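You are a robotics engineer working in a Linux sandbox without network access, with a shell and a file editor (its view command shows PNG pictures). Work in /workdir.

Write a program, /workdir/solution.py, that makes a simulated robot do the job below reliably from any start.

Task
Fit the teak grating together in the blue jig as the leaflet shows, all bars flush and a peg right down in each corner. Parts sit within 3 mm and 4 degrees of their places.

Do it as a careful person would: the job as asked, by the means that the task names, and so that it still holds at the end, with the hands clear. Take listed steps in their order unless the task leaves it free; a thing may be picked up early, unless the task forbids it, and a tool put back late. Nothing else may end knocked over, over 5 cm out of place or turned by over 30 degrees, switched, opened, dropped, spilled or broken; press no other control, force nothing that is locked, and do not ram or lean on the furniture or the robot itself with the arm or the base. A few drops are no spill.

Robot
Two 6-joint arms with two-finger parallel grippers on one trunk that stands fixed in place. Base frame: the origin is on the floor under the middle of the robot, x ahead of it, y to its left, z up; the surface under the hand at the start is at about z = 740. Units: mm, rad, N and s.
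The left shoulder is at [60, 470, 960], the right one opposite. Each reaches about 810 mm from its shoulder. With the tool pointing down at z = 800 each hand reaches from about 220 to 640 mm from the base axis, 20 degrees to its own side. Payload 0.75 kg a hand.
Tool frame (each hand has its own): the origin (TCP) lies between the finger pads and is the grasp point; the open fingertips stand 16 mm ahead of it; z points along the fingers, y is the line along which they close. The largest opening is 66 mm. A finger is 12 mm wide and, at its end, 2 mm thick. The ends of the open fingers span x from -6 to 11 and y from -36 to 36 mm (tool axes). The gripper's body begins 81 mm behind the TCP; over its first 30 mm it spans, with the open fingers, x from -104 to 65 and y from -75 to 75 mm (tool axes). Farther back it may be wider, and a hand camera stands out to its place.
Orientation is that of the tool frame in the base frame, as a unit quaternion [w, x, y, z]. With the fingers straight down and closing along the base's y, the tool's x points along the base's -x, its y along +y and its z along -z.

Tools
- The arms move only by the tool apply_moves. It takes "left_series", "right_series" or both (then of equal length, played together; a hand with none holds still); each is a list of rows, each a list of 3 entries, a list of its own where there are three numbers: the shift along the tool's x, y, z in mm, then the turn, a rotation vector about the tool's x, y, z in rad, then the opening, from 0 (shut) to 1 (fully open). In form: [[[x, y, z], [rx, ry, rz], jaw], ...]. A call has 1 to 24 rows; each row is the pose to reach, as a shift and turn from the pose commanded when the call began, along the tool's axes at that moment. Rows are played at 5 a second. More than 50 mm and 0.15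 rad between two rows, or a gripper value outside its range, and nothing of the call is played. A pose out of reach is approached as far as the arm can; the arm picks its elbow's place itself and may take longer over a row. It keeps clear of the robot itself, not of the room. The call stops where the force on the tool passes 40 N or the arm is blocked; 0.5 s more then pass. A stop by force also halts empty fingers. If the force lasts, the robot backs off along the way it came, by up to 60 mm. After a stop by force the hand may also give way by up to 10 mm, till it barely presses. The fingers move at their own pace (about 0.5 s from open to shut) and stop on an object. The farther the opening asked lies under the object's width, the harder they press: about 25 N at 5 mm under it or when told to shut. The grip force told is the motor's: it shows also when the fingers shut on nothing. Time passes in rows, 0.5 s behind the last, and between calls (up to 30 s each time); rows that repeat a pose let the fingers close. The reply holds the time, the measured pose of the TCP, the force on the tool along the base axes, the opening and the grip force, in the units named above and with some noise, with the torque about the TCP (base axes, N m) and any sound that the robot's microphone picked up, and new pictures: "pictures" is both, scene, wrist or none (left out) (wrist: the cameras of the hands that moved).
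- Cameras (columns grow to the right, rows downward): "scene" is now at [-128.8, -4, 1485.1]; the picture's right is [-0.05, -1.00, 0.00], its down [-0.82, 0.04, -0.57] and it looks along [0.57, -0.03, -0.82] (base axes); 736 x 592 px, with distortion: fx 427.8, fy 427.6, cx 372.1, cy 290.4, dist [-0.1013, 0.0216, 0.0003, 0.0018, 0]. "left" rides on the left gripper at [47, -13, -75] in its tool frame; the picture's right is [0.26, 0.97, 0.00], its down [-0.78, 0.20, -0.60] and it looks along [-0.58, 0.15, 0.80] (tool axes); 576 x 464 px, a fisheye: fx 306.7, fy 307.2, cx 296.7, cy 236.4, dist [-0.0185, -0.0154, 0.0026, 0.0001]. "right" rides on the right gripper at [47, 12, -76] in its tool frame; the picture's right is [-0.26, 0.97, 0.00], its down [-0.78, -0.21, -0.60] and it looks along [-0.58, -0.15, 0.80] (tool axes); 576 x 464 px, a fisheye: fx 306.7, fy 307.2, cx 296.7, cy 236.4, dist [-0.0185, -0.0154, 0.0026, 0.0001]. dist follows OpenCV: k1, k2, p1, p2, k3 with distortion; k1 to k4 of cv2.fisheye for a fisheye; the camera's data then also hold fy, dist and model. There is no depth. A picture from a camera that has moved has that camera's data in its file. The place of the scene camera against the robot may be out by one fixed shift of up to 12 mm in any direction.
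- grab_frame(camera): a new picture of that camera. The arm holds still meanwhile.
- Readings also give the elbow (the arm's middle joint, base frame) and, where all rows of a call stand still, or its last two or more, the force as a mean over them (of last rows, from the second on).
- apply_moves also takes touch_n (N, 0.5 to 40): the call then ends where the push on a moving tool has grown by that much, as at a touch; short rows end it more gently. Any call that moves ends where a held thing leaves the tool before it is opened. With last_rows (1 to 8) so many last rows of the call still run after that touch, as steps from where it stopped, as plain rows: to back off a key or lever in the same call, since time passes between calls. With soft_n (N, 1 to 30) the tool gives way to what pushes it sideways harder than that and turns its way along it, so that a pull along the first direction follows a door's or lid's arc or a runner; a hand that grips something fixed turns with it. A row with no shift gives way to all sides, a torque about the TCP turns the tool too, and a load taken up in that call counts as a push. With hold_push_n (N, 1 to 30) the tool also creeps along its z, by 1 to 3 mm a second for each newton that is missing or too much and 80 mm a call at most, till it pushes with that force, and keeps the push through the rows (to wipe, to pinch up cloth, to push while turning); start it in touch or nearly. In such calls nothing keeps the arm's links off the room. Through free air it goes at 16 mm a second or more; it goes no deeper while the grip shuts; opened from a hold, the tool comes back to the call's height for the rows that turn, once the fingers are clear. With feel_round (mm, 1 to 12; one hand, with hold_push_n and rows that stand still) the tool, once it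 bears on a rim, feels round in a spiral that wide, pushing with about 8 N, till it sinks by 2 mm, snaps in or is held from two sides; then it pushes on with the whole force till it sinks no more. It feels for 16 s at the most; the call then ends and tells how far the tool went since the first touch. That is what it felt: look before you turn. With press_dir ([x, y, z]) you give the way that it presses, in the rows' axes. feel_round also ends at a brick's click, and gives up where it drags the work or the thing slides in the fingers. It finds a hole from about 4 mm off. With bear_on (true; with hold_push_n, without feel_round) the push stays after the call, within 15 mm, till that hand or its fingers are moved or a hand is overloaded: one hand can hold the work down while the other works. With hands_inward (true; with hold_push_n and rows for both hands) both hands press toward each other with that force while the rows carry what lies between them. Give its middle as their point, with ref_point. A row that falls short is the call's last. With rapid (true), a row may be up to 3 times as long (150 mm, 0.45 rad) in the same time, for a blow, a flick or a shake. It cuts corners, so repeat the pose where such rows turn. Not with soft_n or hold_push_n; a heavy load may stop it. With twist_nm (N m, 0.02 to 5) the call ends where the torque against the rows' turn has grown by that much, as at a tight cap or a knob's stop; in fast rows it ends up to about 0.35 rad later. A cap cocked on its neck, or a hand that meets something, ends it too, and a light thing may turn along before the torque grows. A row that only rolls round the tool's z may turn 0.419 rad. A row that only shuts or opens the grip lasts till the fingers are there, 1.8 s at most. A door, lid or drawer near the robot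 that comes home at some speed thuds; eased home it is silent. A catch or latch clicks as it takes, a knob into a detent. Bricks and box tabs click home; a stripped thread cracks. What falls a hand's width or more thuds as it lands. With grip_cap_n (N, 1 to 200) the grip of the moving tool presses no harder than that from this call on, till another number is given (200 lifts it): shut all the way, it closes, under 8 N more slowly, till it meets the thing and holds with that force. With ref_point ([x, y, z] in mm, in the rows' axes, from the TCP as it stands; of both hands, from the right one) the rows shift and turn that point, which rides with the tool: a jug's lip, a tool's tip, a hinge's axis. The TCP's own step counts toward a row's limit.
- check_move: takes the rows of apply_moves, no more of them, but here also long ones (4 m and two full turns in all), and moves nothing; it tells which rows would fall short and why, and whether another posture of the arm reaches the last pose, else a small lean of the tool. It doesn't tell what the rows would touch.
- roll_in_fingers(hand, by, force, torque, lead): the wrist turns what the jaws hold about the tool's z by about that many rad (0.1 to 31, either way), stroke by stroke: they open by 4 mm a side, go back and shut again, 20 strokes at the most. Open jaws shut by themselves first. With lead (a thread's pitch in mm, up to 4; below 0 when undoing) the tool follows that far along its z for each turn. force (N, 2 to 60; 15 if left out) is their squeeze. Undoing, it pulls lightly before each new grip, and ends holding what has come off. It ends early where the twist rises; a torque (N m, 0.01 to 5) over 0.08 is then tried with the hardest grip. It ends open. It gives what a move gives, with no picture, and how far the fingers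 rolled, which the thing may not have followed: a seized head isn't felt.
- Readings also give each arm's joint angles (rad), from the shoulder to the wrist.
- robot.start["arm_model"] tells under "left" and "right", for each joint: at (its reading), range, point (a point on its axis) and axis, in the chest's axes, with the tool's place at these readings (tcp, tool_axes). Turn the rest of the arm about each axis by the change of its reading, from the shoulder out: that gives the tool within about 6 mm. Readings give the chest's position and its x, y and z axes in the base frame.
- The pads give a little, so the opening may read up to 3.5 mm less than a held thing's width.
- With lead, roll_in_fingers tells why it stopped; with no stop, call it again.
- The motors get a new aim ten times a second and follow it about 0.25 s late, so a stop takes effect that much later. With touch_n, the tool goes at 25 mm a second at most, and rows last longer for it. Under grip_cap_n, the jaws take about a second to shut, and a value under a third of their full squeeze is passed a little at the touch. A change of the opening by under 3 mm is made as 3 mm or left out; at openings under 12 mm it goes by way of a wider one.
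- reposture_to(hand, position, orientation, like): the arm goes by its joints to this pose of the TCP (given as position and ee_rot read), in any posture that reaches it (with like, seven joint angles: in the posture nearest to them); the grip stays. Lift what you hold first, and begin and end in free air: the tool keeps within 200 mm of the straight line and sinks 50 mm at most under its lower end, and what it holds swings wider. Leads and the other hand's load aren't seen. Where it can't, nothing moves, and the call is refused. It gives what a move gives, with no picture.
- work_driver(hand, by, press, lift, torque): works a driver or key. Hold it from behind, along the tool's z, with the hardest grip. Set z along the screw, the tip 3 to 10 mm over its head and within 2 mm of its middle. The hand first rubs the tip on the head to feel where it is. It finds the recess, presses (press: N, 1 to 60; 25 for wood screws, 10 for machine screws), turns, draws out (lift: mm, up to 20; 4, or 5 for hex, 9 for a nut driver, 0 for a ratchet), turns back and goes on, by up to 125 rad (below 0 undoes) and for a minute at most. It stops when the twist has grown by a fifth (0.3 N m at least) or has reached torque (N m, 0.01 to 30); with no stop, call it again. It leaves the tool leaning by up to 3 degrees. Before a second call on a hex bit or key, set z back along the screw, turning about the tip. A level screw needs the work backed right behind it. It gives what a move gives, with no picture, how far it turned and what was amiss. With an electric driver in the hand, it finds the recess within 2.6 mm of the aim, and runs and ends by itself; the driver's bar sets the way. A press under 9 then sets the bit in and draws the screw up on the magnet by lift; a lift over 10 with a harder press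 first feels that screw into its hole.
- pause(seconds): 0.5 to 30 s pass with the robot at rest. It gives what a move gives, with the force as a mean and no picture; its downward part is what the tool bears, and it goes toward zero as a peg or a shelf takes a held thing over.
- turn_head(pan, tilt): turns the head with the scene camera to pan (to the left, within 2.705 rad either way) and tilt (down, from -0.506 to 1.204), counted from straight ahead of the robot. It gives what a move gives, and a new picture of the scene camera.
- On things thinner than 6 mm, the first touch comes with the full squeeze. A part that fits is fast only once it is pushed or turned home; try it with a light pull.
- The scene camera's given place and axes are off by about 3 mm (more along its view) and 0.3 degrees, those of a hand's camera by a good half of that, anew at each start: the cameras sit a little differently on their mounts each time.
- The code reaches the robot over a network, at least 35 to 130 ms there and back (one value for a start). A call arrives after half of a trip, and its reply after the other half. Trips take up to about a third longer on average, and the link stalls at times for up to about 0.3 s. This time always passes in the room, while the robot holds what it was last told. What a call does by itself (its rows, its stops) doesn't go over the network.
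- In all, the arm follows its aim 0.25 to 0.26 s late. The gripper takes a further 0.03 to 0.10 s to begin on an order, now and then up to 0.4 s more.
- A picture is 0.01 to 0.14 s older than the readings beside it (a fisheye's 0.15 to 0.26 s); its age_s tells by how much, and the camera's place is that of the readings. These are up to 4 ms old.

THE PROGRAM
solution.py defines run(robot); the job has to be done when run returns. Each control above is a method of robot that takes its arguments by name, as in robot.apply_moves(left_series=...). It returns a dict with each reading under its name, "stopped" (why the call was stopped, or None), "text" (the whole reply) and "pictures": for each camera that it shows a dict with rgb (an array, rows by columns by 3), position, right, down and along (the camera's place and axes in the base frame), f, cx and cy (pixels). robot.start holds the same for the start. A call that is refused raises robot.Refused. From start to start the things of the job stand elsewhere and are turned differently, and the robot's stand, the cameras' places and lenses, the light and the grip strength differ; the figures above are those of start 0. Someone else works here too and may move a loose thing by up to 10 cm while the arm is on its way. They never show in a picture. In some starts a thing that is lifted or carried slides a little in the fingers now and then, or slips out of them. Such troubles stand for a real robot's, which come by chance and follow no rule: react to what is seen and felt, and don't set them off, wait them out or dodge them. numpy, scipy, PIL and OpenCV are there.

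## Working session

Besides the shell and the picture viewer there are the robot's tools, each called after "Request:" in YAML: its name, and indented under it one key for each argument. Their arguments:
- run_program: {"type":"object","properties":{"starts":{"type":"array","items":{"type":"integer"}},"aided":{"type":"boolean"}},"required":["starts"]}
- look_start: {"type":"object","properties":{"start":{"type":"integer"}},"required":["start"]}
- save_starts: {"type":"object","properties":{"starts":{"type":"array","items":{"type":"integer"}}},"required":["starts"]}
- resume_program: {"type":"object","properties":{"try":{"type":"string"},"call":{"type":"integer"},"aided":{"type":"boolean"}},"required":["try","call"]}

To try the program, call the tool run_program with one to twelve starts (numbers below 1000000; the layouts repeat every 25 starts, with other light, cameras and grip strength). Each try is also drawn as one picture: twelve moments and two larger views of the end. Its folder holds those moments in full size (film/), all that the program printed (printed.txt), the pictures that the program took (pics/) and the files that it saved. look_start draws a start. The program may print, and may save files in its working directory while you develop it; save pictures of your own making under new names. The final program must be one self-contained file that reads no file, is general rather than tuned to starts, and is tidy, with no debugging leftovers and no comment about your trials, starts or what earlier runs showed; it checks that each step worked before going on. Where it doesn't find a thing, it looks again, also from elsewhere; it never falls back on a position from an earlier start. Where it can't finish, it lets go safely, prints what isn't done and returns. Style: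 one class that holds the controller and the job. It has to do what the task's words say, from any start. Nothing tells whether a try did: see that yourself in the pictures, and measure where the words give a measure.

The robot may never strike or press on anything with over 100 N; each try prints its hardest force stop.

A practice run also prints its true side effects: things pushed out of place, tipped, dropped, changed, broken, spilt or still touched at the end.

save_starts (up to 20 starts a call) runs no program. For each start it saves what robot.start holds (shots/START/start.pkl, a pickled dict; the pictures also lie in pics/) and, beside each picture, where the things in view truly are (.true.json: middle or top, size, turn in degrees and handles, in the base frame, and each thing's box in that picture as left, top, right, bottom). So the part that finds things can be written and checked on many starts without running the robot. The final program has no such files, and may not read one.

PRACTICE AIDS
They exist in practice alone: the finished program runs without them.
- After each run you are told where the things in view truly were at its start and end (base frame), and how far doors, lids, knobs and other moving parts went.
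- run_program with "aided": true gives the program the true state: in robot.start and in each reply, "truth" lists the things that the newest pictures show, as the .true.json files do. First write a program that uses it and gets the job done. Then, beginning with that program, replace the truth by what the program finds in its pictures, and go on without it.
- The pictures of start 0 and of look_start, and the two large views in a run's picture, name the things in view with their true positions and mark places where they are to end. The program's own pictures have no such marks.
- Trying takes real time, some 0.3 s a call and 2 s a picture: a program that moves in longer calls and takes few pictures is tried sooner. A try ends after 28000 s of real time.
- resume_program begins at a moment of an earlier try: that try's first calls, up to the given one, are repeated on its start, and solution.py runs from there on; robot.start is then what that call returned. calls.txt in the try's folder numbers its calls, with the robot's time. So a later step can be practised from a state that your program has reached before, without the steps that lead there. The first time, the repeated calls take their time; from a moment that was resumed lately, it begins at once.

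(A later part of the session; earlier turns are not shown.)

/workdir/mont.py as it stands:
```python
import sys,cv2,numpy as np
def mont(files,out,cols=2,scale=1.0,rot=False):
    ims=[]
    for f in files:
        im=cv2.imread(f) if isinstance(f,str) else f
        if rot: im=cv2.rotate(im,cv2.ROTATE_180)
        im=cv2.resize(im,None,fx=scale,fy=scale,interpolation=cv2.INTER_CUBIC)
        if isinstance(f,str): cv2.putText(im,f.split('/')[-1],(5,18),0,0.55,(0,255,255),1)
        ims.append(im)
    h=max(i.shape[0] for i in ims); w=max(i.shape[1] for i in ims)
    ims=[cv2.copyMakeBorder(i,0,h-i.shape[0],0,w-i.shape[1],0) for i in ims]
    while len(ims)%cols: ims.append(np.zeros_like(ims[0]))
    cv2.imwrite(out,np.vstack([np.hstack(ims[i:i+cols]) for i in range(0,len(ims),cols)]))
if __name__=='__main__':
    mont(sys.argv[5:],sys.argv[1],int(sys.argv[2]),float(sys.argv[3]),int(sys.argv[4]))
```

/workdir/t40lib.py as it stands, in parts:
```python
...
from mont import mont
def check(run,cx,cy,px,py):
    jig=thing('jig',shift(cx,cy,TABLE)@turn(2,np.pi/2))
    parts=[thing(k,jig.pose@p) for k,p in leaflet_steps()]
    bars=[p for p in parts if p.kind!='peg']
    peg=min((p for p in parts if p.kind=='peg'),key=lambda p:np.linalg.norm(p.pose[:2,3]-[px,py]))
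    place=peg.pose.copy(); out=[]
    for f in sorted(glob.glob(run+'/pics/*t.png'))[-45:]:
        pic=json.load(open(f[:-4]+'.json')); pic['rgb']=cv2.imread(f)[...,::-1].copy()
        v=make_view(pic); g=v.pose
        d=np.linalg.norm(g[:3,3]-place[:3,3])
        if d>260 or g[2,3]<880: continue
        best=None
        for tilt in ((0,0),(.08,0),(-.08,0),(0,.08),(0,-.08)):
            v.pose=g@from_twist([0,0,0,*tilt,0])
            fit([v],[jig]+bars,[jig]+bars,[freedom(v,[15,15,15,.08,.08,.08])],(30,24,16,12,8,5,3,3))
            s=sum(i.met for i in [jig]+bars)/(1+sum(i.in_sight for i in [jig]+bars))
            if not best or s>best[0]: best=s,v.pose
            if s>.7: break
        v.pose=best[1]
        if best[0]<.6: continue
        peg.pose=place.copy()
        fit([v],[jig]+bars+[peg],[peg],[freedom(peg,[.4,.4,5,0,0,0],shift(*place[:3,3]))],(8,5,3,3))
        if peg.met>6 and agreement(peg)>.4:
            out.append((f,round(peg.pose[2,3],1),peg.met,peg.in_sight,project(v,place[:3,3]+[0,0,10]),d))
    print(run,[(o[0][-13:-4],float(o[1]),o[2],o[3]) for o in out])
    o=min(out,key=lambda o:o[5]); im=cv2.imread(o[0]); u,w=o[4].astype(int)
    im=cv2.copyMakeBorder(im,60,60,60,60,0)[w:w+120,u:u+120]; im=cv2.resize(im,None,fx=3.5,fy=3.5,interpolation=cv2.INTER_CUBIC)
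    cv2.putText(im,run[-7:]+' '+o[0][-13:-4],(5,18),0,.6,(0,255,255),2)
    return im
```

```bash
cd /workdir && cat src/f_job.py
```

```text
    def overview(self):
        """The scene camera's picture with both arms out of the way."""
        for arm in self.arms:
            self.park(arm)
        return make_view(self.robot.grab_frame(camera="scene")["pictures"]["scene"])

    def survey(self):
        """Finds the jig and the bars from above, calibrates both arms and finds the pegs."""
        for arm in self.arms:
            arm.mount, _ = fit_mount(self.robot.start["pictures"][arm.name], arm.mount, arm.opening)
            self.reset_command(arm)
        for head in HEAD_POSES:
            if head:
                self.robot.turn_head(pan=head[0], tilt=head[1])
            view = self.overview()
            self.jig = find_jig(view)
            if self.jig:
                break
        else:
            raise RuntimeError("the jig is nowhere to be seen")
        self.leaflet = [find_leaflet(view, self.jig)]
        self.loose = find_bars([view], self.missing_bars(), [self.jig])
        views = []
        for arm in self.arms:
            for ahead, aside, yaw, pitch, height in SURVEY:
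                target = self.jig.pose[:3, 3] + [ahead, aside * arm.side, 0]
                pose = self.viewpoint(arm, target, yaw * arm.side, pitch, height)
                if pose is not None:
                    self.travel(arm, pose, picture=True)
                    views.append(self.sight_jig(arm))
            self.park(arm)
            if len(arm.sightings) < 3:
                raise RuntimeError(f"the {arm.name} hand's camera does not make out the jig")
        self.loose += find_pegs([view for view in views if view], self.scene())[:4]
        corners = np.concatenate([carry(item.pose, item.model.edges[:, 0]) for item in self.scene()])
        self.area = corners[:, :2].min(0), corners[:, :2].max(0)

    def measure_load(self, arm, view, reaches, sliding):
        """Finds how the part lies between the jaws, whose faces it must be flat against.

        Its slide shows only against a ground of another colour; else that is left as it was.
        """
        part, tool, results = arm.held, self.tool(arm), []
        frame = tool @ TIP @ turn(1, np.arctan2(-tool[2, 0], -tool[2, 2]))
        slides = SLIDES if sliding else (0,)
        for slide, pivot in [*product(slides, [0]), *product(slides[:1] + slides[3:5], PIVOTS)]:
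            part.pose = frame @ shift(x=slide) @ turn(1, pivot) @ inverse(frame) @ tool @ arm.grip
            spread = GRIP_SPREAD * (0.25 if arm.measured and not results and not sliding else 1)
            spread[0] = spread[0] if sliding else 0.1
            fit([view], self.scene(), [part], [freedom(part, spread, frame)],
                COARSE if pivot else MEDIUM if slide else reaches)
            results.append((agreement(part) - 0.015 * bool(slide) - 0.08 * bool(pivot),
                            part.pose, part.met, part.in_sight))
            good = len(results) >= len(slides) and max(result[0] for result in results) > 0.7
            if good or part.in_sight < 12 and len(results) == 1:
                break
        _, part.pose, part.met, part.in_sight = max(results, key=lambda result: result[0])
        moved = to_twist(inverse(TIP) @ inverse(tool) @ part.pose @ inverse(arm.nominal) @ TIP)
        arm.grip = TIP @ from_twist(np.clip(moved, -JAW_PLAY, JAW_PLAY)) @ inverse(TIP) @ arm.nominal
        arm.measured = agreement(part) > 0.7

    def look(self, arm, reaches=COARSE, sliding=False):
        """Updates the hand's pose, its load and the loose parts near it from one picture."""
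        view = self.hand_view(arm)
        if arm.held:
            self.measure_load(arm, view, reaches, sliding)
        near = [item for item in self.scene() if item is not arm.held and
                np.linalg.norm(item.pose[:3, 3] - view.pose[:3, 3])
                < 200 + np.linalg.norm(item.model.slabs[0, 0])]
        loose = [item for item in near if any(item is part for part in self.loose)]
        calibrated, best = self.camera_model(arm, arm.q)(arm.errors), None
        poses = [item.pose for item in loose]
        for start, steps in ((view.pose, reaches), (calibrated, COARSE), (calibrated, MEDIUM), (view.pose, FINE)):
            view.pose = start
            for item, pose in zip(loose, poses):
                item.pose = pose
            if arm.held:
                arm.held.pose = start @ inverse(arm.mount) @ arm.grip
            fit([view], self.scene(), near, [self.camera_freedom(arm, view)]
                + [resting(item, 6, 0.05) for item in loose], steps)
            share = sum(item.met for item in near) / (1 + sum(item.in_sight for item in near))
            if not best or share > best[0]:
                best = share, view.pose, [dict(vars(item)) for item in near]
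            if share > 0.7:
                break
        share, view.pose, states = best
        for item, state in zip(near, states):
            vars(item).update(state)
        for item, pose in zip(loose, poses):
            if agreement(item) < 0.45:
                item.pose = pose
        if share > 0.4:
            arm.correction = view.pose @ inverse(calibrated)
        view.pose = self.tool(arm) @ arm.mount
        if arm.held:
            arm.held.pose = self.tool(arm) @ arm.grip
        return view

    def look_round(self, arm, point, angles):
        """Pictures of a spot from several sides."""
        self.park(self.other(arm))
        arm.jaw, views = FULL_OPENING, []
        for angle in angles:
            pose = self.viewpoint(arm, np.r_[point[:2], TABLE], *angle)
            if pose is not None:
                self.travel(arm, pose, picture=True)
                views.append(self.look(arm))
        return views

    def forget_unseen(self, views, parts):
        """Forgets those of the parts that the views do not show where they were."""
        for part in parts:
            seen = refine(views, self.scene(part), resting(thing(part.kind, part.pose), 6, 0.04), (5, 3, 3))
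            if seen.met < 0.4 * seen.in_sight - 6:
                self.forget(part)

    def review(self):
        """Checks the loose bars from above; tells where bars lie that are not known to be there."""
        above = [self.overview()]
        self.forget_unseen(above, [part for part in self.loose if part.kind != "peg" and part.pose[2, 3] < TABLE + 16])
        return [bar.pose[:2, 3] for bar in find_bars(above, self.missing_bars(), self.scene())]

    def make_out(self, spot, kind, likely):
        """The missing parts that close views of the spot show; one of the kind may be at a likely pose."""
        views = self.look_round(self.arms[int(spot[1] < 0)], spot, CLOSE_VIEWS)
        if not views:
            return []
        self.forget_unseen(views, [part for part in self.loose if np.linalg.norm(part.pose[:2, 3] - spot) < 150])
        found = find_bars(views, self.missing_bars(), self.scene())
        if kind == "peg":
            pegs = [peg for peg in find_pegs(views, self.scene()) if convincing(peg) and peg.met > 24]
            found += pegs[:self.missing(kind)]
        guess = max((self.measure(thing(kind, pose), views) for pose in likely), key=agreement)
        rivals = [part for part in found if part.kind == kind or overlaps(guess, [part])]
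        if (self.missing(kind) and convincing(guess) and not overlaps(guess, self.loose)
                and agreement(guess) > max(map(agreement, rivals), default=0)):
            return [guess] + [part for part in found if not any(part is rival for rival in rivals)]
        return found

    def search(self, kind, place):
        """Looks for missing parts: from above, then closely, ever farther from where the kind was lost."""
        last_seen = self.last_seen.get(kind, shift(-170) @ self.jig.pose)
        likely, strays, found = [last_seen] + [shift(z=z) @ place for z in (0, 6, 12)], self.review(), []
        raster = product(*(np.linspace(low, high, int((high - low) / 170) + 2) for low, high in zip(*self.area)))
        raster = sorted([last_seen[:2, 3], *raster], key=lambda spot: np.linalg.norm(spot - last_seen[:2, 3]))
        for count, spot in enumerate(strays + raster, 1):
            seen = self.make_out(spot, kind, likely)
            self.loose += seen
            found += [part for part in seen if part.kind == kind]
            if found and (count >= len(strays) or not self.missing_bars()):
                break
        self.last_seen.pop(kind, None)
        return found

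    def measure(self, part, views):
        """Fits a part that rests about where it is thought to."""
        free = freedom(part, [2, 2, 4, 0.03, 0.03, 0.02], shift(*part.pose[:3, 3]))
        return refine(views, self.scene(part), free, MEDIUM)

    def forget(self, part):
        for parts in (self.loose, self.fitted):
            parts[:] = [other for other in parts if other is not part]

    def lose(self, part):
        """Marks the part as one that has to be looked for."""
        self.last_seen[part.kind] = part.pose
        self.forget(part)

    def to_do(self, kind):
        return [step for step, _ in self.open_steps()].count(kind)

    def missing(self, kind):
        """How many parts of the kind are neither fitted nor known to lie somewhere."""
        return self.to_do(kind) - [part.kind for part in self.loose].count(kind)

    def missing_bars(self):
        return [kind for kind in BARS for _ in range(self.missing(kind))]

    # ------------------------------------------------------------------------ planning

    def strain(self, arm, pose, boxes, openings, leeway=0):
        """A cost for putting the tool there, and the opening that leaves the fingers most room.

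        The cost is infinite if the pose is out of reach or the hand would collide.
        """
        q = true_backward(arm.side, pose, arm.errors)
        if pose[2, 2] > -0.5 or slack(q) < 0:
            return np.inf, None
        reach = min(slack(q), slack(true_backward(arm.side, shift(z=40) @ pose, arm.errors)))
        fingers, opening = max((gaps(carry(pose, finger_points(opening)), boxes).min() + leeway, opening)
                               for opening in openings)
        if reach < 0 or fingers < 0.6 or (body := gaps(carry(pose, HAND_BODY), boxes).min() + leeway) < 6:
            return np.inf, None
        shortfalls = 1 - np.array([reach / 0.12, reach / 0.03, q[4] / 0.55, fingers / 4, body / 15])
        return np.maximum(shortfalls, 0) @ [4, 0 if leeway else 8, 10, 2.5, 3] + 0.3 * abs(q[5]), opening

    def approach(self, arm, hold, part, pose, leans=(0.0,), slant=0.72):
        """The easiest use of a grip on the part if it lay at that pose, or at one like it.

        slant is the steepest that the line between the jaws may be, before any lean is added.
        """
        likes = [like for like in likenesses(part.kind)
                 if abs((pose @ like @ hold.pose)[2, 1]) < (0.2 if part.kind == "peg" else slant)
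                 and (pose @ like @ hold.pose)[2, 2] < -0.5]
        boxes = likes and self.obstacles(part) + boxes_of([thing(part.kind, pose)])
        best = Record(cost=np.inf)
        for lean, like in product(leans, likes):
            if 16 * abs(lean) >= best.cost or abs(lean) * hold.width > 10.5:
                break
            tool = like @ leaning(hold, lean)
            cost, opening = self.strain(arm, pose @ tool, boxes, hold.openings, hold.leeway)
            if cost + 16 * abs(lean) < best.cost:
                best = Record(cost=cost + 16 * abs(lean), like=like, tool=tool, opening=opening)
        return best

    def inset(self, points):
        """How far points lie inside the area of the parts, beyond which the table may end."""
        low, high = self.area
        return np.minimum(points[..., :2] - low, high - points[..., :2]).min(-1)

    def clearings(self, part):
        """Level frames on the bare table: the roomiest for each arm, range and heading."""
        boxes, planes = self.obstacles(part), []
        spine = np.linspace(-1, 1, 15)[:, None] * [part.model.half.max(), 0, 0]
        for arm, distance, yaw in product(self.arms, (370, 470, 570), np.arange(4) * np.pi / 4):
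            options = [shift(*shoulder(arm.side)[:2], TABLE) @ turn(2, -arm.side * bearing) @ shift(distance)
                       @ turn(2, yaw) for bearing in np.arange(-0.2, 1.3, 0.03)]
            points = np.array([carry(option, spine) for option in options])
            room = gaps(points.reshape(-1, 3) + [0, 0, 5], boxes, TABLE - 70).reshape(len(options), -1).min(1)
            room = np.minimum(room, self.inset(points).min(1))
            if room.max() > 30:
                planes.append(options[room.argmax()])
        return planes

    def resting_places(self, part):
        """Free places to set the part down for another grip or the other hand.

        Each is the pose in which it is let go and the pose in which it then lies.
        """
        kind, planes, rolled = part.kind, self.clearings(part), roll_of(part)
        if kind == "peg":
            spots = [self.jig.pose @ shift(x, 168, PLATE + PEG_LENGTH / 2) for x in (0, 50, -50)]
            spots += [plane @ shift(z=PEG_RADIUS) @ turn(1, np.pi / 2) for plane in planes]
            spots += [plane @ shift(z=PEG_LENGTH / 2) for plane in planes[::4]]
        else:
            planes += [plane for length, plane in self.vacated if length == part.model.half[0]]
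            tops = ([shift(0, y, PLATE + 8) for y in (50, 0)] if kind.startswith("long") else
                    [shift(x, 81, PLATE + BAR_HEIGHT) for x in (0, 40, -40)])
            spots = [lying(kind, plane, roll) for roll in {0, rolled}
                     for plane in [self.jig.pose @ top for top in tops] + planes]
        places = [(spot, spot) for spot in spots]
        for roll, plane, yaw in product(range(rolled), planes, (0, np.pi)):
            release, rest = (pose(kind, plane @ turn(2, yaw), roll) for pose in (tipping, lying))
            landings = [carry(sweep(release, rest, share) @ rest, ends(kind)) for share in (-1, 2)]
            if self.inset(np.array(landings)).min() > 0:  # even if it falls back or is drawn too far
                places.append((release, rest))
        others = boxes_of(item for item in self.loose if item is not part)
        skin = cage(-part.model.half, part.model.half, 10)
        return [place for place in places if gaps(carry(place[1], skin), others, -np.inf).min() > 8]

    @staticmethod
    def present_hold(arm):
        """The grip as it has turned out; the part may be let go a little above where it is to rest."""
        return Record(**{**vars(arm.hold), "pose": inverse(arm.grip), "leeway": 3})

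    def plan(self, part, place, arm=None):
        """The first leg of the cheapest way to the part's place, maybe by resting places.

        With an arm given, that leg uses the grip in which this arm now holds the part.
        """
        def taking_cost(option):
            return option[1].cost + self.approach(*option, part, part.pose, option[1].leans).cost
< truncated lines 273-327 >
... pose[:3, 3]) < 25
                                 and unit(tried.step) @ way > 0.8 for tried in self.drags)
                options.append(Record(cost=cost, arm=arm, pose=pose, step=way * length))
        return min(options, key=lambda option: option.cost, default=Record(cost=np.inf))

    # ------------------------------------------------------------------------ handling

    def set_jaw(self, arm, opening, **how):
        arm.jaw = opening
        self.play(arm, [arm.command], **how)

    def glide(self, arm, goal, **how):
        """Moves along a straight line."""
        start = self.tool(arm)
        twist = to_twist(inverse(start) @ goal)
        steps = int(np.linalg.norm(twist[:3]) / 14) + 1
        return self.follow(arm, [self.joints_for(arm, start @ from_twist(twist * (k + 1) / steps))
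                                 for k in range(steps)], **how)

    def miss(self, arm, goal, points):
        """How far the points (tool frame) would miss sideways if the shoulder now lowered them."""
        wanted, q = carry(goal, points), arm.q.copy()
        lever = np.linalg.norm((wanted.mean(0) - shoulder(arm.side))[:2])
        for _ in range(3):
            error = carry(self.tool(arm, q), points) - wanted
            q[1] += error[:, 2].mean() / lever
        return np.linalg.norm(error * [1, 1, 0.3], axis=1).max()

    def aim(self, arm, goal, points, height, tolerance, tries):
        """Sets the arm so that the shoulder alone will lower the tool by height to the goal."""
        target = self.joints_for(arm, goal)
        lever = np.linalg.norm((goal[:3, 3] - shoulder(arm.side))[:2])
        target[1] -= height / lever
        for _ in range(tries):
            above = (carry(self.tool(arm), points) - carry(goal, points))[:, 2].mean()
            if 1 < above < height + 4 and self.miss(arm, goal, points) < tolerance:
                return
            level = abs(arm.q[1] - target[1]) * lever < 0.55 * height
            self.follow(arm, [np.where([0, level, 0, 0, 0, 0], arm.q, target)], picture=True)

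    def lower(self, arm, depth):
        """Lowers the tool by the shoulder alone."""
        lever = np.linalg.norm((self.tool(arm)[:3, 3] - shoulder(arm.side))[:2])
        command = arm.q + resting_lag(arm.q)
        command[1] = arm.q[1] + friction_lag(arm.q)[1, 1] + arm.lag[1, 1] + depth / lever
        self.play(arm, np.linspace(arm.command, command, 3)[1:])

    def push(self, arm, depth, **how):
        """Presses down; the soft arm turns a command slanted toward its shoulder into an upright force."""
        tool = self.tool(arm)
        inward = unit((shoulder(arm.side) - tool[:3, 3]) * [1, 1, 0])
        self.glide(arm, shift(*depth * (0.4 * inward - [0, 0, 1])) @ tool, learn=False, **how)

    def take(self, plan):
        """Picks the part up and measures how it sits in the hand."""
        arm, part, hold = plan.arm, plan.part, plan.hold
        way, tips = self.approach(arm, hold, part, part.pose, hold.leans), TIP[None, :3, 3]
        arm.jaw = FULL_OPENING
        self.travel(arm, shift(z=50) @ part.pose @ way.tool, picture=True)
        self.look(arm)
        self.check_seen(part)
        arm.jaw = way.opening
        self.glide(arm, shift(z=20) @ part.pose @ way.tool, picture=True)
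        self.look(arm, FINE)
        self.check_seen(part)
        goal = part.pose @ way.tool
        self.aim(arm, shift(z=9) @ goal, tips, 7, 1.5, 4)
        self.glide(arm, shift(z=1) @ goal)
        for _ in range(3):
            error = difference(self.tool(arm) @ TIP, goal @ TIP)
            if np.linalg.norm(error[:2]) < 2 and error[2] < 1.2:
                break
            self.follow(arm, [np.where([0, error[2] < 1.2, 0, 0, 0, 0], arm.q, self.joints_for(arm, goal))])
        self.set_jaw(arm, 0)
        if not -3.5 < arm.opening - hold.width < 7:
            raise RuntimeError("the fingers did not shut on it")
        part.pose = part.pose @ way.like
        found = to_twist(inverse(TIP) @ inverse(self.tool(arm)) @ part.pose @ hold.pose @ TIP)
        arm.held, arm.hold, arm.origin, arm.nominal = part, hold, part.pose, inverse(hold.pose)
        arm.measured = False
        arm.grip = TIP @ from_twist(found * [1, 0, 1, 0, 1, 0]) @ inverse(TIP) @ arm.nominal
        self.glide(arm, shift(z=40) @ self.tool(arm), picture=True)
        self.look(arm, sliding=arm.origin[2, 3] < TABLE + 20)

    def drag(self, plan, part):
        """Slides a bar along under the shut fingers."""
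        arm, tips = plan.arm, TIP_CORNER[None, :3, 3]
        self.drags.append(plan)
        self.park(self.other(arm))
        arm.jaw, start = FULL_OPENING, part.pose[:3, 3]
        self.travel(arm, shift(z=35) @ plan.pose, picture=True)
        self.look(arm)
        self.check_seen(part)
        arm.jaw, pose = 0, shift(*part.pose[:3, 3] - start) @ plan.pose
        self.glide(arm, shift(z=12) @ pose)
        self.aim(arm, pose, tips, 7, 1.5, 4)
        self.lower(arm, (self.tool(arm) - pose)[2, 3] + DRAG_PRESS)
        self.follow(arm, [self.joints_for(arm, shift(*share * plan.step - [0, 0, DRAG_PRESS]) @ pose)
                          for share in np.linspace(0, 1, 13)[1:]], learn=False)
        part.pose = shift(*plan.step) @ part.pose
        self.withdraw(arm)
        self.reset_command(arm)

    def check_seen(self, part):
        if part.in_sight > 15 and agreement(part) < 0.45:
            raise RuntimeError("it is not where it was")

    def seat(self, arm, place, depth, offset):
        """One attempt to lower the held part by depth into its place; how high it then stands."""
        part = arm.held

        def goal():
            return shift(*offset, depth) @ place @ inverse(arm.grip)

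        def points():
            return carry(arm.grip, ends(part.kind))

        def heights():
            return (carry(self.tool(arm), points()) - carry(place, ends(part.kind)))[:, 2]
        self.aim(arm, shift(z=7) @ goal(), points(), 5, 2.0, 2)
        for _ in range(3):
            self.look(arm, MEDIUM)
            self.aim(arm, goal(), points(), 4.5, 1.0, 4)
            if self.miss(arm, goal(), points()) < 1.2:
                break
        self.note("aimed", arm, place)
        self.lower(arm, heights().mean() - depth + 3)
        self.note("lower", arm, place)
        if depth and heights().max() > depth - 3:
            self.push(arm, 5 if part.kind == "peg" else 8, picture=True)
            self.note("push ", arm, place)
        if depth and heights().mean() < depth - 2:
            sideways = (self.tool(arm) @ arm.grip - place)[:2, 3] / 2
            self.glide(arm, shift(*sideways, 0 if part.kind == "peg" else -5) @ place @ inverse(arm.grip),
                       learn=False, picture=True)
            self.note("glide", arm, place)
        arm.measured = False
        self.look(arm, MEDIUM)
        self.note("down ", arm, place)
        self.reset_command(arm)
        return heights().max()

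    def put(self, arm, release, rest, depth=0):
        """Steers the held part to where it is let go; its place guides it for the last depth."""
        part = arm.held
        for series in SEAT_OFFSETS if depth else SEAT_OFFSETS[:1]:
            way = self.approach(arm, self.present_hold(arm), part, release, slant=0.85)
            if not np.isfinite(way.cost):
                raise RuntimeError("it sits badly in the hand")
            if self.land(arm, release @ way.like, depth, series):
                break
        else:
            raise RuntimeError("it would not go down")
        arm.held, part.pose, tool = None, rest, self.tool(arm)
        if abs(tool[2, 1]) > 0.5:  # it is on its edge: the jaws open while the upper finger draws it over
            arm.jaw = min(arm.hold.openings)
            self.follow(arm, [self.joints_for(arm, sweep(release, rest, share) @ tool)
                              for share in (0.25, 0.5, 0.75, 1)], learn=False, shut_rows=3)
        else:
            self.set_jaw(arm, way.opening)
        self.withdraw(arm)

    def land(self, arm, place, depth, offsets):
        """Carries the held part to its place and tries to seat it with one offset after another."""
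        outward, above = unit((place[:3, 3] - shoulder(arm.side))[:2]), shift(z=depth + HOVER) @ place
        over_teak = arm.held.kind != "peg" and place[2, 3] > TABLE + 20
        self.travel(arm, shift(*80 * over_teak * self.jig.pose[:3, 1]) @ above @ inverse(arm.grip), picture=True)
        self.look(arm, sliding=True)
        if over_teak:
            self.travel(arm, above @ inverse(arm.grip), picture=True)
            self.look(arm)
        for out, aside in offsets:
            height = self.seat(arm, place, depth, out * outward + aside * outward[::-1] * [-1, 1])
            if height < (depth - 4 if depth else 8):
                return True
            self.glide(arm, above @ inverse(arm.grip), picture=True)
        return False

    def withdraw(self, arm):
        self.glide(arm, shift(z=20) @ self.tool(arm))
        arm.jaw = FULL_OPENING
        self.glide(arm, shift(z=25) @ self.tool(arm), picture=True)

    def let_go(self, arm):
        """Sets down what the hand still holds, if need be on whatever is below, and lifts the hand clear."""
        part = arm.held
        if part:
            try:
                spot = min([arm.origin] + [rest for release, rest in self.resting_places(part) if release is rest],
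                           key=lambda rest: self.approach(arm, self.present_hold(arm), part, rest).cost)
                self.put(arm, spot, spot)
            except RuntimeError:
                if arm.held:
                    skin = carry(part.pose, cage(-part.model.half, part.model.half, 5))
                    room = (skin[:, 2] - surface(self.scene(part), skin[:, :2])).min()
                    arm.held = None
                    self.glide(arm, shift(z=-room) @ self.tool(arm))
            self.lose(part)
        if arm.jaw < FULL_OPENING:
            self.set_jaw(arm, min(max(arm.opening + 8, arm.jaw), FULL_OPENING))
            self.withdraw(arm)

    def note(self, *args):
        pass

    # ------------------------------------------------------------------------ the steps

    def bring(self, plan, place):
        """Carries out one leg of a plan."""
        arm, part = plan.arm, plan.part
        self.park(self.other(arm))
        self.take(plan)
        if part.kind != "peg" and arm.origin[2, 3] < TABLE + 16:
            plane = shift(*arm.origin[:2, 3], TABLE) @ turn(2, heading(arm.origin[:2, 0]))
            self.vacated.append((part.model.half[0], plane))
        plan = self.plan(part, place, arm)
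        if not np.isfinite(plan.cost):
            raise RuntimeError("it sits badly in the hand")
        guided = ENGAGEMENT[part.kind] - FREE_FALL * (part.kind == "peg")
        self.put(arm, plan.release, plan.rest, guided * plan.final)
        views = self.look_round(arm, plan.rest[:3, 3], CLOSE_VIEWS[:2])
        part.pose = plan.rest
        self.measure(part, views)
        self.note("left ", arm, plan.rest, part)
        if not convincing(part):
            raise RuntimeError("it does not lie as it was put")

    def inspect(self):
        """Looks the fitted parts over from both sides; those that have left their places are lost."""
        views = [view for arm in self.arms
                 for view in self.look_round(arm, self.jig.pose[:2, 3] + [0, 50 * arm.side], CLOSE_VIEWS[2:3])]
        if views:
            fit(views, self.scene(), [self.jig] + self.fitted, [freedom(view, POSE_SPREAD) for view in views], FINE)
            for part in [part for part in self.fitted if part.met < 0.45 * part.in_sight - 15]:
                print(f"{part.kind}: it has left its place")
                self.lose(part)

    def install(self, kind, place):
        """Works toward a part of the kind in that place; False if there is no way to go on."""
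        parts = [part for part in self.loose if part.kind == kind]
        if self.missing(kind) and (kind in self.last_seen or not parts):
            fitted, found = len(self.fitted), self.search(kind, place)
            parts = found or [part for part in self.loose if part.kind == kind]
            if not parts:
                print(f"{kind}: nowhere to be found")
                return False
            if found and self.fitted and distance_from(found[0], place) > TOLERANCE:
                self.inspect()
                if len(self.fitted) < fitted:
                    return True
        self.part = min(parts, key=lambda part: distance_from(part, place))
        for _ in range(MOST_LEGS):
            if distance_from(self.part, place) <= TOLERANCE:
                self.forget(self.part)
                self.part.pose = place
                self.fitted.append(self.part)
                break
            plan = min((self.plan(part, place) for part in parts), key=lambda option: option.cost)
            self.part, parts = plan.part, [plan.part]
            if np.isfinite(plan.cost):
                self.bring(plan, place)
            elif kind != "peg" and np.isfinite((plan := self.plan_drag(self.part)).cost):
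                self.drag(plan, self.part)
                raise RuntimeError("no grip could take it, so it was slid aside")
            else:
                print(f"{kind}: out of reach")
                return False
        return True

    def open_steps(self):
        return [(kind, place) for kind, place in self.steps if not any(part.pose is place for part in self.fitted)]

    def assemble(self):
        """Takes the first open step, afresh after any trouble; each finished stage is inspected."""
        inspected = set()
        for _ in range(len(self.steps) + MOST_TROUBLES):
            self.part = None
            try:
                for arm in self.arms:
                    self.let_go(arm)
                finished = {part.kind for part in self.fitted if not self.to_do(part.kind)}
                if finished - inspected:
                    self.inspect()
                    inspected |= finished
                if not self.open_steps() or not self.install(*self.open_steps()[0]):
                    return
            except (RuntimeError, self.robot.Refused) as trouble:
                print(f"Part {len(self.fitted) + 1}: {trouble}")
                if self.part and not any(arm.held for arm in self.arms):
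                    self.lose(self.part)

    def run(self):
        try:
            self.survey()
            self.steps = [(kind, self.jig.pose @ place) for kind, place in self.steps]
            self.assemble()
            for arm in self.arms:
                self.let_go(arm)
            for arm in self.arms:
                self.park(arm)
        except (RuntimeError, self.robot.Refused) as trouble:
            print(f"Stopped: {trouble}")
        undone = [kind for kind, _ in self.open_steps()]
        print("Not fitted: " + ", ".join(undone) if undone else "The grating is together.")


def run(robot):
    GratingJob(robot).run()
```

```bash
cd /workdir && cat > t45.py <<'EOF'
from t40lib import *
jobs=[('48124',515,-60,596,71),('48126',465,-110,546,21),('48127',565,-10,484,-141),('48128',515,-60,596,71),('48128',515,-60,434,-191),('48129',565,-10,484,-141),('48132',565,-10,484,-141),('48135',465,-110,546,21)]
ims=[]
for s,*a in jobs:
    try: ims.append(check('runs/044_start'+s,*a))
    except ValueError as e: print(s,'no view',a)
mont(ims,'v/m1.jpg',4)
EOF
time python t45.py
```

```text
runs/044_start48124 []
48124 no view [515, -60, 596, 71]
runs/044_start48126 []
48126 no view [465, -110, 546, 21]
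runs/044_start48127 [('580_right', 766.0, 16, 21), ('584_right', 767.0, 13, 18), ('588_right', 766.4, 11, 15)]
runs/044_start48128 []
48128 no view [515, -60, 596, 71]
runs/044_start48128 [('554_right', 766.9, 14, 20), ('560_right', 766.0, 14, 15)]
runs/044_start48129 [('606_right', 767.3, 18, 20), ('607_right', 767.5, 13, 19), ('609_right', 767.6, 17, 19), ('613_right', 766.8, 14, 14)]
runs/044_start48132 [('467_right', 766.4, 14, 20), ('468_right', 766.9, 13, 17), ('470_right', 767.9, 14, 19), ('474_right', 766.7, 14, 14)]
runs/044_start48135 [('/417_left', 767.1, 8, 11)]
real	0m39.874s
user	0m39.311s
sys	0m0.162s
```

```bash
cd /workdir && sed -n 270,330p src/f_job.py; cat runs/044_start48133/printed.txt | cut -c1-150 | head -70; wc -l runs/044_start48133/calls.txt; ls runs/044_start48133/pics | wc -l
```

```text
        """
        def taking_cost(option):
            return option[1].cost + self.approach(*option, part, part.pose, option[1].leans).cost

        def costs(pose, slant=0.72):
            return np.array([self.approach(*option, part, pose, slant=slant).cost for option in holds])
        holds = list(product(self.arms, grips_for(part.kind, range(roll_of(part) + 1))))
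        if arm:
            holds.append((arm, self.present_hold(arm)))
            taking = np.r_[np.full(len(holds) - 1, np.inf), 0]
        else:
            if part.kind != "peg" and not np.isfinite(min(map(taking_cost, holds))):
                holds += sorted(product(self.arms, odd_grips(part.kind)), key=taking_cost)[:12]
            taking = np.array([taking_cost(option) for option in holds])
        effort = np.array([hold.cost for _, hold in holds])
        places = [(shift(z=FREE_FALL * (part.kind == "peg")) @ place, place)]
        giving, onward = [costs(places[0][0])], [0.0]
        if 8 < (taking + giving[0]).min() and np.isfinite(taking.min()):
            places += self.resting_places(part)
            retaking = [costs(rest) for _, rest in places]
            sideways = np.array([abs(hold.pose[0, 1]) < 0.5 for _, hold in holds])
            giving += [again if release is rest else np.where(sideways, 0, np.inf)
                       + np.maximum(costs(release, 0.85), costs(sweep(release, rest) @ release, 0.85))
                       for (release, rest), again in zip(places[1:], retaking[1:])]
            legs = np.array([(effort + again + giving).min(1) + 4 for again in retaking])
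            onward = np.r_[0, legs[1:, 0]]
            for _ in range(MOST_LEGS - 3):
                onward = np.minimum(onward, (legs + onward).min(1))
        total = taking + np.array(giving) + np.array(onward)[:, None]
        goal, option = np.unravel_index(total.argmin(), total.shape)
        return Record(cost=total.min(), part=part, arm=holds[option][0], hold=holds[option][1],
                      release=places[goal][0], rest=places[goal][1], final=goal == 0)

    def plan_drag(self, part):
        """Arm, tool pose and step that best slide a bar to a nearer and roomier spot.

        The pads are pressed on it; a hand pitched too far for that hooks over its far edge.
        """
        boxes, half, options = self.obstacles(part), part.model.half, []
        skin = carry(part.pose, cage(-half, half, 10))
        skin[:, 2] = np.maximum(skin[:, 2], skin[:, 2].min() + 4)
        top = part.pose[:3, 3] + [0, 0, abs(part.pose[2, :3]) @ np.where(half < 20, half, 0)]
        for bearing, length in product(np.arange(12) * np.pi / 6, (30, 60)):
            way = turn(2, heading(part.pose[:, 0]) + bearing)[:3, 0]
            if self.inset(top + way * length) < min(self.inset(top), 20):
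                continue
            rooms = [gaps(skin + way * distance, boxes, -np.inf) for distance in np.linspace(0, length, 9)]
            squeeze = min(rooms[0].min(), 2) - min(np.min(rooms), 2)
            for arm, pitch in product(self.arms, (0.2, 0.6, 0.8, 0.95)):
                outward, hook = (top - shoulder(arm.side))[:2], pitch > 0.7
                if hook and (abs(np.sin(bearing)) < 0.9 or way[:2] @ unit(outward) > -0.8):
                    continue
                point = top - way * (half[1] + 7 if hook else half[1] / 2)
                pose = shift(*point) @ hand_down(heading(outward), pitch) @ inverse(TIP_CORNER)
                cost = sum(self.strain(arm, shift(*way * distance) @ pose, boxes, [0])[0] for distance in (0, length))
                cost += max(np.linalg.norm(outward + way[:2] * length) - 560, 0) / 4
                cost += 2 * pitch + squeeze - np.minimum(rooms[-1], 25).mean()
                cost += 20 * sum(np.linalg.norm(tried.pose[:3, 3] - pose[:3, 3]) < 25
                                 and unit(tried.step) @ way > 0.8 for tried in self.drags)
                options.append(Record(cost=cost, arm=arm, pose=pose, step=way * length))
        return min(options, key=lambda option: option.cost, default=Record(cost=np.inf))
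Part 10: no grip could take it, so it was slid aside
Part 12: it does not lie as it was put
Part 12: it would not go down
Part 12: it would not go down
Part 12: it would not go down
Part 12: it would not go down
Part 12: it would not go down
Part 12: it would not go down
Part 12: it sits badly in the hand
Part 12: it would not go down
Part 12: it sits badly in the hand
Part 12: it would not go down
Part 12: it does not lie as it was put
Part 12: it would not go down
Part 12: it would not go down
Part 12: it would not go down
Part 12: it would not go down
Part 12: it would not go down
Part 12: it would not go down
Part 12: it would not go down
Part 12: it would not go down
Part 12: it would not go down
Part 12: it would not go down
Part 12: it would not go down
Part 12: it would not go down
Part 12: it would not go down
Part 12: it would not go down
Part 12: it sits badly in the hand
Part 12: it does not lie as it was put
Part 12: it sits badly in the hand
Part 12: it would not go down
Part 12: it would not go down
Part 12: it would not go down
Not fitted: peg, peg, peg
4583 runs/044_start48133/calls.txt
6556
```

```bash
cd /workdir && sed -i 's/def check(run,cx,cy,px,py):/def check(run,cx,cy,px,py,n=45):/; s/\[-45:\]/[-n:]/' t40lib.py && cat > t45.py <<'EOF'
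from t40lib import *
jobs=[('044_start48124',515,-60,596,71),('044_start48126',465,-110,546,21),('044_start48128',515,-60,596,71),('044_start48135',465,-110,546,21)]
import glob
jobs.append((glob.glob('runs/*_start7301')[0][5:],465,-110,546,21))
ims=[]
for s,*a in jobs:
    try: ims.append(check('runs/'+s,*a,n=110))
    except ValueError as e: print(s,'no view',a)
mont(ims,'v/m1.jpg',3)
EOF
time python t45.py
```

```text
runs/044_start48124 [('/676_left', 766.8, 19, 20), ('/677_left', 766.9, 15, 18), ('/680_left', 767.2, 16, 18)]
runs/044_start48126 [('/362_left', 766.7, 21, 21), ('/363_left', 767.3, 15, 21), ('/365_left', 767.2, 20, 21)]
runs/044_start48128 [('/479_left', 767.4, 11, 19), ('/481_left', 766.8, 15, 18)]
runs/044_start48135 [('/367_left', 767.2, 22, 23), ('/368_left', 767.1, 12, 18), ('/370_left', 767.5, 19, 20), ('/417_left', 767.1, 8, 11)]
runs/041_start7301 [('/371_left', 766.4, 20, 21), ('/372_left', 766.9, 13, 18), ('/374_left', 766.9, 17, 18)]
real	1m5.922s
user	1m4.758s
sys	0m0.396s
```

```bash
cd /workdir && cat src/e_arm.py
```

```text
# ---------------------------------------------------------------------------- the job

# How far above its place a part first meets what guides it.
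ENGAGEMENT = {"long frame rail": 8, "long bearer": 8, "short frame rail": 10, "cross slat": 10, "peg": 20}
TOLERANCE = 2.5  # a part counts as fitted if no corner of it is seen farther from its place
MOST_LEGS, MOST_TROUBLES = 8, 30
DRAG_PRESS = 10.0  # the soft arm is sent this far into a part to press on it with a few newtons
FREE_FALL = 5.0  # a peg is let go this far above its seat
# Offsets, away from the shoulder and across that, for attempts to seat a part. Before each
# series the part is measured anew in front of the jig.
SEAT_OFFSETS = (((0, 0), (-0.7, 0)), ((0, 0), (1.2, 0), (-1.8, 0)), ((0, 1.8), (0, -1.8), (2.5, 0), (-3, 0)))
# How far a held part can lie from its intended grip: shift and turn in the tool frame.
GRIP_SPREAD = np.array([3, 0.4, 3, 0.008, 0.05, 0.008])
JAW_PLAY = np.array([40, 0.6, 25, 0.02, 0.8, 0.02])
# Slides and pivots between the jaws from which the fit of a held part is started.
SLIDES, PIVOTS = (0, -4, 4, -8, 8, -12, 12), (-0.07, 0.07, -0.15, 0.15, -0.3, 0.3)
# Views of the jig and the pegs: aim ahead of and aside from the jig, yaw, pitch, height.
SURVEY = ((-40, 0, 0, 0.05, 150), (-110, 150, 0.8, -0.25, 150), (0, 60, 0.7, 0.3, 85),
          (-40, 0, -0.8, 0.3, 85), (-160, 50, -0.7, -0.3, 140))
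CLOSE_VIEWS = ((0.9, 0, 90), (-0.9, 0, 90), (0, 0.25, 150), (0, -0.25, 150))  # yaw, pitch, height
# Routes through free air, the flattest first: rise, retreat toward the shoulder, lead.
ARCHES = ((0, 0, 0.3), (25, 0, 0.3), (25, 50, 0.3), (60, 30, 0.3), (25, 110, 0.3), (20, 50, 0), (70, 110, 0.3),
          (40, 120, 0), (40, 180, 0.3), (120, 60, 0.3), (80, 0, 0), (120, 180, 0.3), (100, 100, 0), (60, -60, 0.3))
CLEARANCE, HOVER = 18.0, 25.0  # the room wanted on the way, and above where a part is set down
JOINT_STEP = np.array([0.1, 0.12, 0.16, 0.25, 0.2, 0.25])  # between the poses at which a route is checked
HEAD_POSES = (None, (0, 0.9), (0.4, 0.9), (-0.4, 0.9))


class GratingJob:
    """The arms' controller and the job."""

    def __init__(self, robot):
        self.robot = robot
        self.arms = [Record(name=name, side=side, jaw=FULL_OPENING, command=None, held=None,
                            lag=np.zeros((2, 6)), mount=from_twist(CAMERA_MOUNT[name]),
                            errors=np.zeros(len(CALIBRATION_SPREAD)), sightings=[],
                            covariance=np.diag(CALIBRATION_SPREAD ** 2), correction=np.eye(4))
                     for name, side in (("left", 1), ("right", -1))]
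        self.jig = self.area = self.part = None
        self.steps, self.last_seen = leaflet_steps(), {}
        self.loose, self.fitted, self.vacated, self.drags, self.leaflet = [], [], [], [], []
        self.read(robot.start)

    # ------------------------------------------------------------------------ moving

    def read(self, reply):
        self.reply = reply
        for arm in self.arms:
            w, x, y, z = reply[arm.name + "_ee_rot"]
            pose = shift(*reply[arm.name + "_position"])
            pose[:3, :3] = Rotation.from_quat([x, y, z, w]).as_matrix()
            arm.q, arm.opening = backward(arm.side, pose), reply[arm.name + "_width"]

    @staticmethod
    def tool(arm, q=None):
        """Where the tool truly is, or would be at the readings q."""
        return arm.correction @ true_forward(arm.side, arm.q if q is None else q, arm.errors)

    @staticmethod
    def joints_for(arm, pose):
        return true_backward(arm.side, inverse(arm.correction) @ pose, arm.errors)

    def other(self, arm):
        return self.arms[arm is self.arms[0]]

    def reset_command(self, arm):
        """Makes the commanded pose known again, just where the arm stands."""
        arm.command = np.clip(arm.q + resting_lag(arm.q), JOINT_LOW, JOINT_HIGH)
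        pose = forward(arm.side, arm.command)
        x, y, z, w = Rotation.from_matrix(pose[:3, :3]).as_quat().tolist()
        self.read(self.robot.reposture_to(hand=arm.name, position=pose[:3, 3].tolist(),
                                          orientation=[w, x, y, z],
                                          like=self.reply[arm.name + "_joint angles"]))

    def play(self, arm, commands, picture=False, shut_rows=0):
        """Commands the joints through these angles; False if the arm was stopped or held off."""
        rows, last = [], arm.command
        for command in (np.clip(q, JOINT_LOW, JOINT_HIGH) for q in commands):
            probe = difference(forward(arm.side, last + (command - last) / 10), forward(arm.side, last))
            count = int(max(np.linalg.norm(probe[:3]) / 4.0, np.linalg.norm(probe[3:]) / 0.012,
                            abs(command - last).max() / 0.16)) + 1
            rows += list(np.linspace(last, command, count + 1)[1:])
            last = command
        rows += [last] * (3 if picture else 1)
        while rows:
            batch, rows = rows[:24], rows[24:]
            origin = inverse(forward(arm.side, arm.command))
            twists = [to_twist(origin @ forward(arm.side, q)).tolist() for q in batch]
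            series = [[twist[:3], twist[3:], arm.jaw / FULL_OPENING * (row >= shut_rows)]
                      for row, twist in enumerate(twists)]
            self.read(self.robot.apply_moves(**{arm.name + "_series": series},
                                             pictures="wrist" if picture and not rows else "none"))
            arm.command = batch[-1]
            astray = difference(forward(arm.side, arm.q + resting_lag(arm.q)), forward(arm.side, arm.command))
            stopped = self.reply["stopped"] or np.linalg.norm(astray * np.repeat([1, 300], 3)) > 45
            if stopped:
                self.reset_command(arm)
            if arm.held:
                arm.held.pose = self.tool(arm) @ arm.grip
                if arm.opening < arm.hold.width - 5:
                    arm.held = None
                    raise RuntimeError("it slipped out of the fingers")
            if stopped:
                return False
        return True

    def follow(self, arm, path, learn=True, **how):
        """Takes the joints' readings along the path, leading each joint by its friction."""
        commands, here = [], arm.q
        for q in path:
            moving, rising = abs(q - here) > 0.001, (q > here).astype(int)
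            lag = np.where(moving, (friction_lag(q) + arm.lag)[rising, range(6)], resting_lag(q))
            if not commands and abs(here + lag - arm.command).max() > 0.015:
                commands.append(here + lag)
            commands.append(np.where(moving, q, here) + lag)
            here = np.where(moving, q, here)
        done = self.play(arm, commands, **how)
        short = np.clip(here - arm.q, -0.008, 0.008)
        arm.lag[rising[moving], moving] += 0.4 * learn * short[moving]
        return done

    def obstacles(self, without=None):
        return ROBOT_BODY + self.leaflet + boxes_of(self.scene(without))

    def ways(self, arm, goal):
        """Joint paths to the goal: arches that keep a load level, then some turned joint by joint."""
        start = self.tool(arm)
        for arch in ARCHES:
            yield [self.joints_for(arm, pose) for pose in route(arm.side, start, goal, *arch)]
        for rise in (60, 120, 200):
            yield [self.joints_for(arm, pose) for pose in (shift(z=rise) @ start, shift(z=rise) @ goal, goal)]

    def travel(self, arm, goal, **how):
        """Moves through free air by the first way that keeps clear, with any load over the table."""
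        arm.correction = np.eye(4)
        points, boxes = np.r_[finger_points(arm.opening), HAND_BODY], self.obstacles(arm.held)
        if arm.held:
            points = np.r_[points, carry(arm.grip, cage(-arm.held.model.half, arm.held.model.half, 15))]
        best, least = None, np.inf
        for way in self.ways(arm, goal):
            corners = np.r_[[arm.q], np.clip(way, JOINT_LOW, JOINT_HIGH)]
            path = np.concatenate([[arm.q]] + [np.linspace(a, b, int((abs(b - a) / JOINT_STEP).max()) + 2)[1:]
                                               for a, b in zip(corners, corners[1:])])
            tools = np.array([self.tool(arm, q) for q in path])
            rooms = np.array([gaps(carry(tool, points), boxes).min() for tool in tools])
            wanted = np.min([rooms[end] - 2 + np.linalg.norm((tools - tools[end])[:, :2, 3], axis=1) / 4
                             for end in (0, -1)], axis=0)
            fault = max((np.minimum(wanted, CLEARANCE) - rooms).max(), 0)
            fault += 100 * max(abs(corners[1:] - way).max() - 0.02, 0) + 60 * max(0.3 - path[:, 4].min(), 0)
            fault += 3 * max(abs(np.diff(corners, axis=0)).max() - 0.5, 0)
            if arm.held:
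                middles = (tools @ arm.grip)[:, :2, 3]
                fault += abs(middles - np.clip(middles, *self.area)).max() / 4
            if fault < least and rooms.min() > min(rooms[0], rooms[-1], 8) - 2:
                best, least = path[1:], fault
            if least == 0:
                break
        if best is None:
            raise RuntimeError("there is no free way for the arm")
        arm.lag[:] = 0
        if not self.follow(arm, best, **how):
            raise RuntimeError("the arm was stopped on its way")

    def park(self, arm):
        pose = shift(300, 480 * arm.side, 1020) @ hand_down(0)
        if np.linalg.norm(self.tool(arm)[:3, 3] - pose[:3, 3]) > 50:
            self.travel(arm, pose)

    # ------------------------------------------------------------------------ seeing

    def scene(self, without=None):
        return [item for item in [self.jig] + self.fitted + self.loose if item and item is not without]

    def hand_view(self, arm):
        """A picture from the arm at rest, posed by the arm's readings."""
        if arm.name not in self.reply.get("pictures", {}):
            self.play(arm, [], picture=True)
        view = make_view(self.reply["pictures"][arm.name])
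        view.pose = self.tool(arm) @ arm.mount
        return view

    @staticmethod
    def camera_model(arm, q):
        return lambda errors: true_forward(arm.side, q, errors) @ arm.mount

    def camera_freedom(self, arm, view):
        """How far the camera may lie from where the calibration has it."""
        slope = jacobian(self.camera_model(arm, arm.q), arm.errors)
        return freedom(view, slope @ arm.covariance @ slope.T + np.diag(POSE_SPREAD ** 2),
                       shift(*view.pose[:3, 3]))

    def calibrate(self, arm):
        """Fits the arm's errors to all its sightings of the jig."""
        for _ in range(3):
            normal = np.diag(CALIBRATION_SPREAD ** -2)
            pull = -normal @ arm.errors
            for q, pose, weight in arm.sightings:
                camera = self.camera_model(arm, q)
                slope = jacobian(camera, arm.errors)
                normal = normal + slope.T @ weight @ slope
                pull = pull + slope.T @ weight @ difference(pose, camera(arm.errors))
            arm.covariance = np.linalg.inv(normal)
            arm.errors = arm.errors + arm.covariance @ pull

    def sight_jig(self, arm):
        """Finds the camera's pose from the jig and adds that to the calibration."""
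        view = self.hand_view(arm)
        guess = view.pose
        for tilt in ((0, 0), (0.08, 0), (-0.08, 0), (0, 0.08), (0, -0.08)):
            view.pose = guess @ from_twist([0, 0, 0, *tilt, 0])
            reaches = (10, 6, 4, 3) if len(arm.sightings) > 2 else (30, 24, 16, 12, 8, 5, 3, 3)
            information = fit([view], self.scene(), [self.jig], [self.camera_freedom(arm, view)], reaches)
            if self.jig.met > 80 and agreement(self.jig) > 0.6:
                spread = np.linalg.inv(information + 1e-6 * np.eye(6)) + np.diag(POSE_SPREAD ** 2)
                arm.sightings.append((arm.q, view.pose, np.linalg.inv(spread)))
                self.calibrate(arm)
                return view
        return None

    def viewpoint(self, arm, target, yaw, pitch, height):
        """A tool pose in reach whose camera looks at the target; yaw counts from the arm's line."""
        outward = unit((target - shoulder(arm.side)) * [1, 1, 0])
        pose = hand_down(heading(outward) + yaw, pitch)
        camera = pose @ arm.mount
        pose[:3, 3] = target - camera[:3, 3] + (height + camera[2, 3]) * camera[:3, 2] / camera[2, 2]
        points, boxes = np.r_[finger_points(FULL_OPENING), HAND_BODY], self.obstacles()
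        for back in sorted(range(-200, 400, 10), key=abs):
            option = shift(*-back * outward) @ pose
            q = self.joints_for(arm, option)
            if slack(q) > 0.1 and abs(q[0]) < 2 and gaps(carry(option, points), boxes).min() > 15:
                return option
        return None
```

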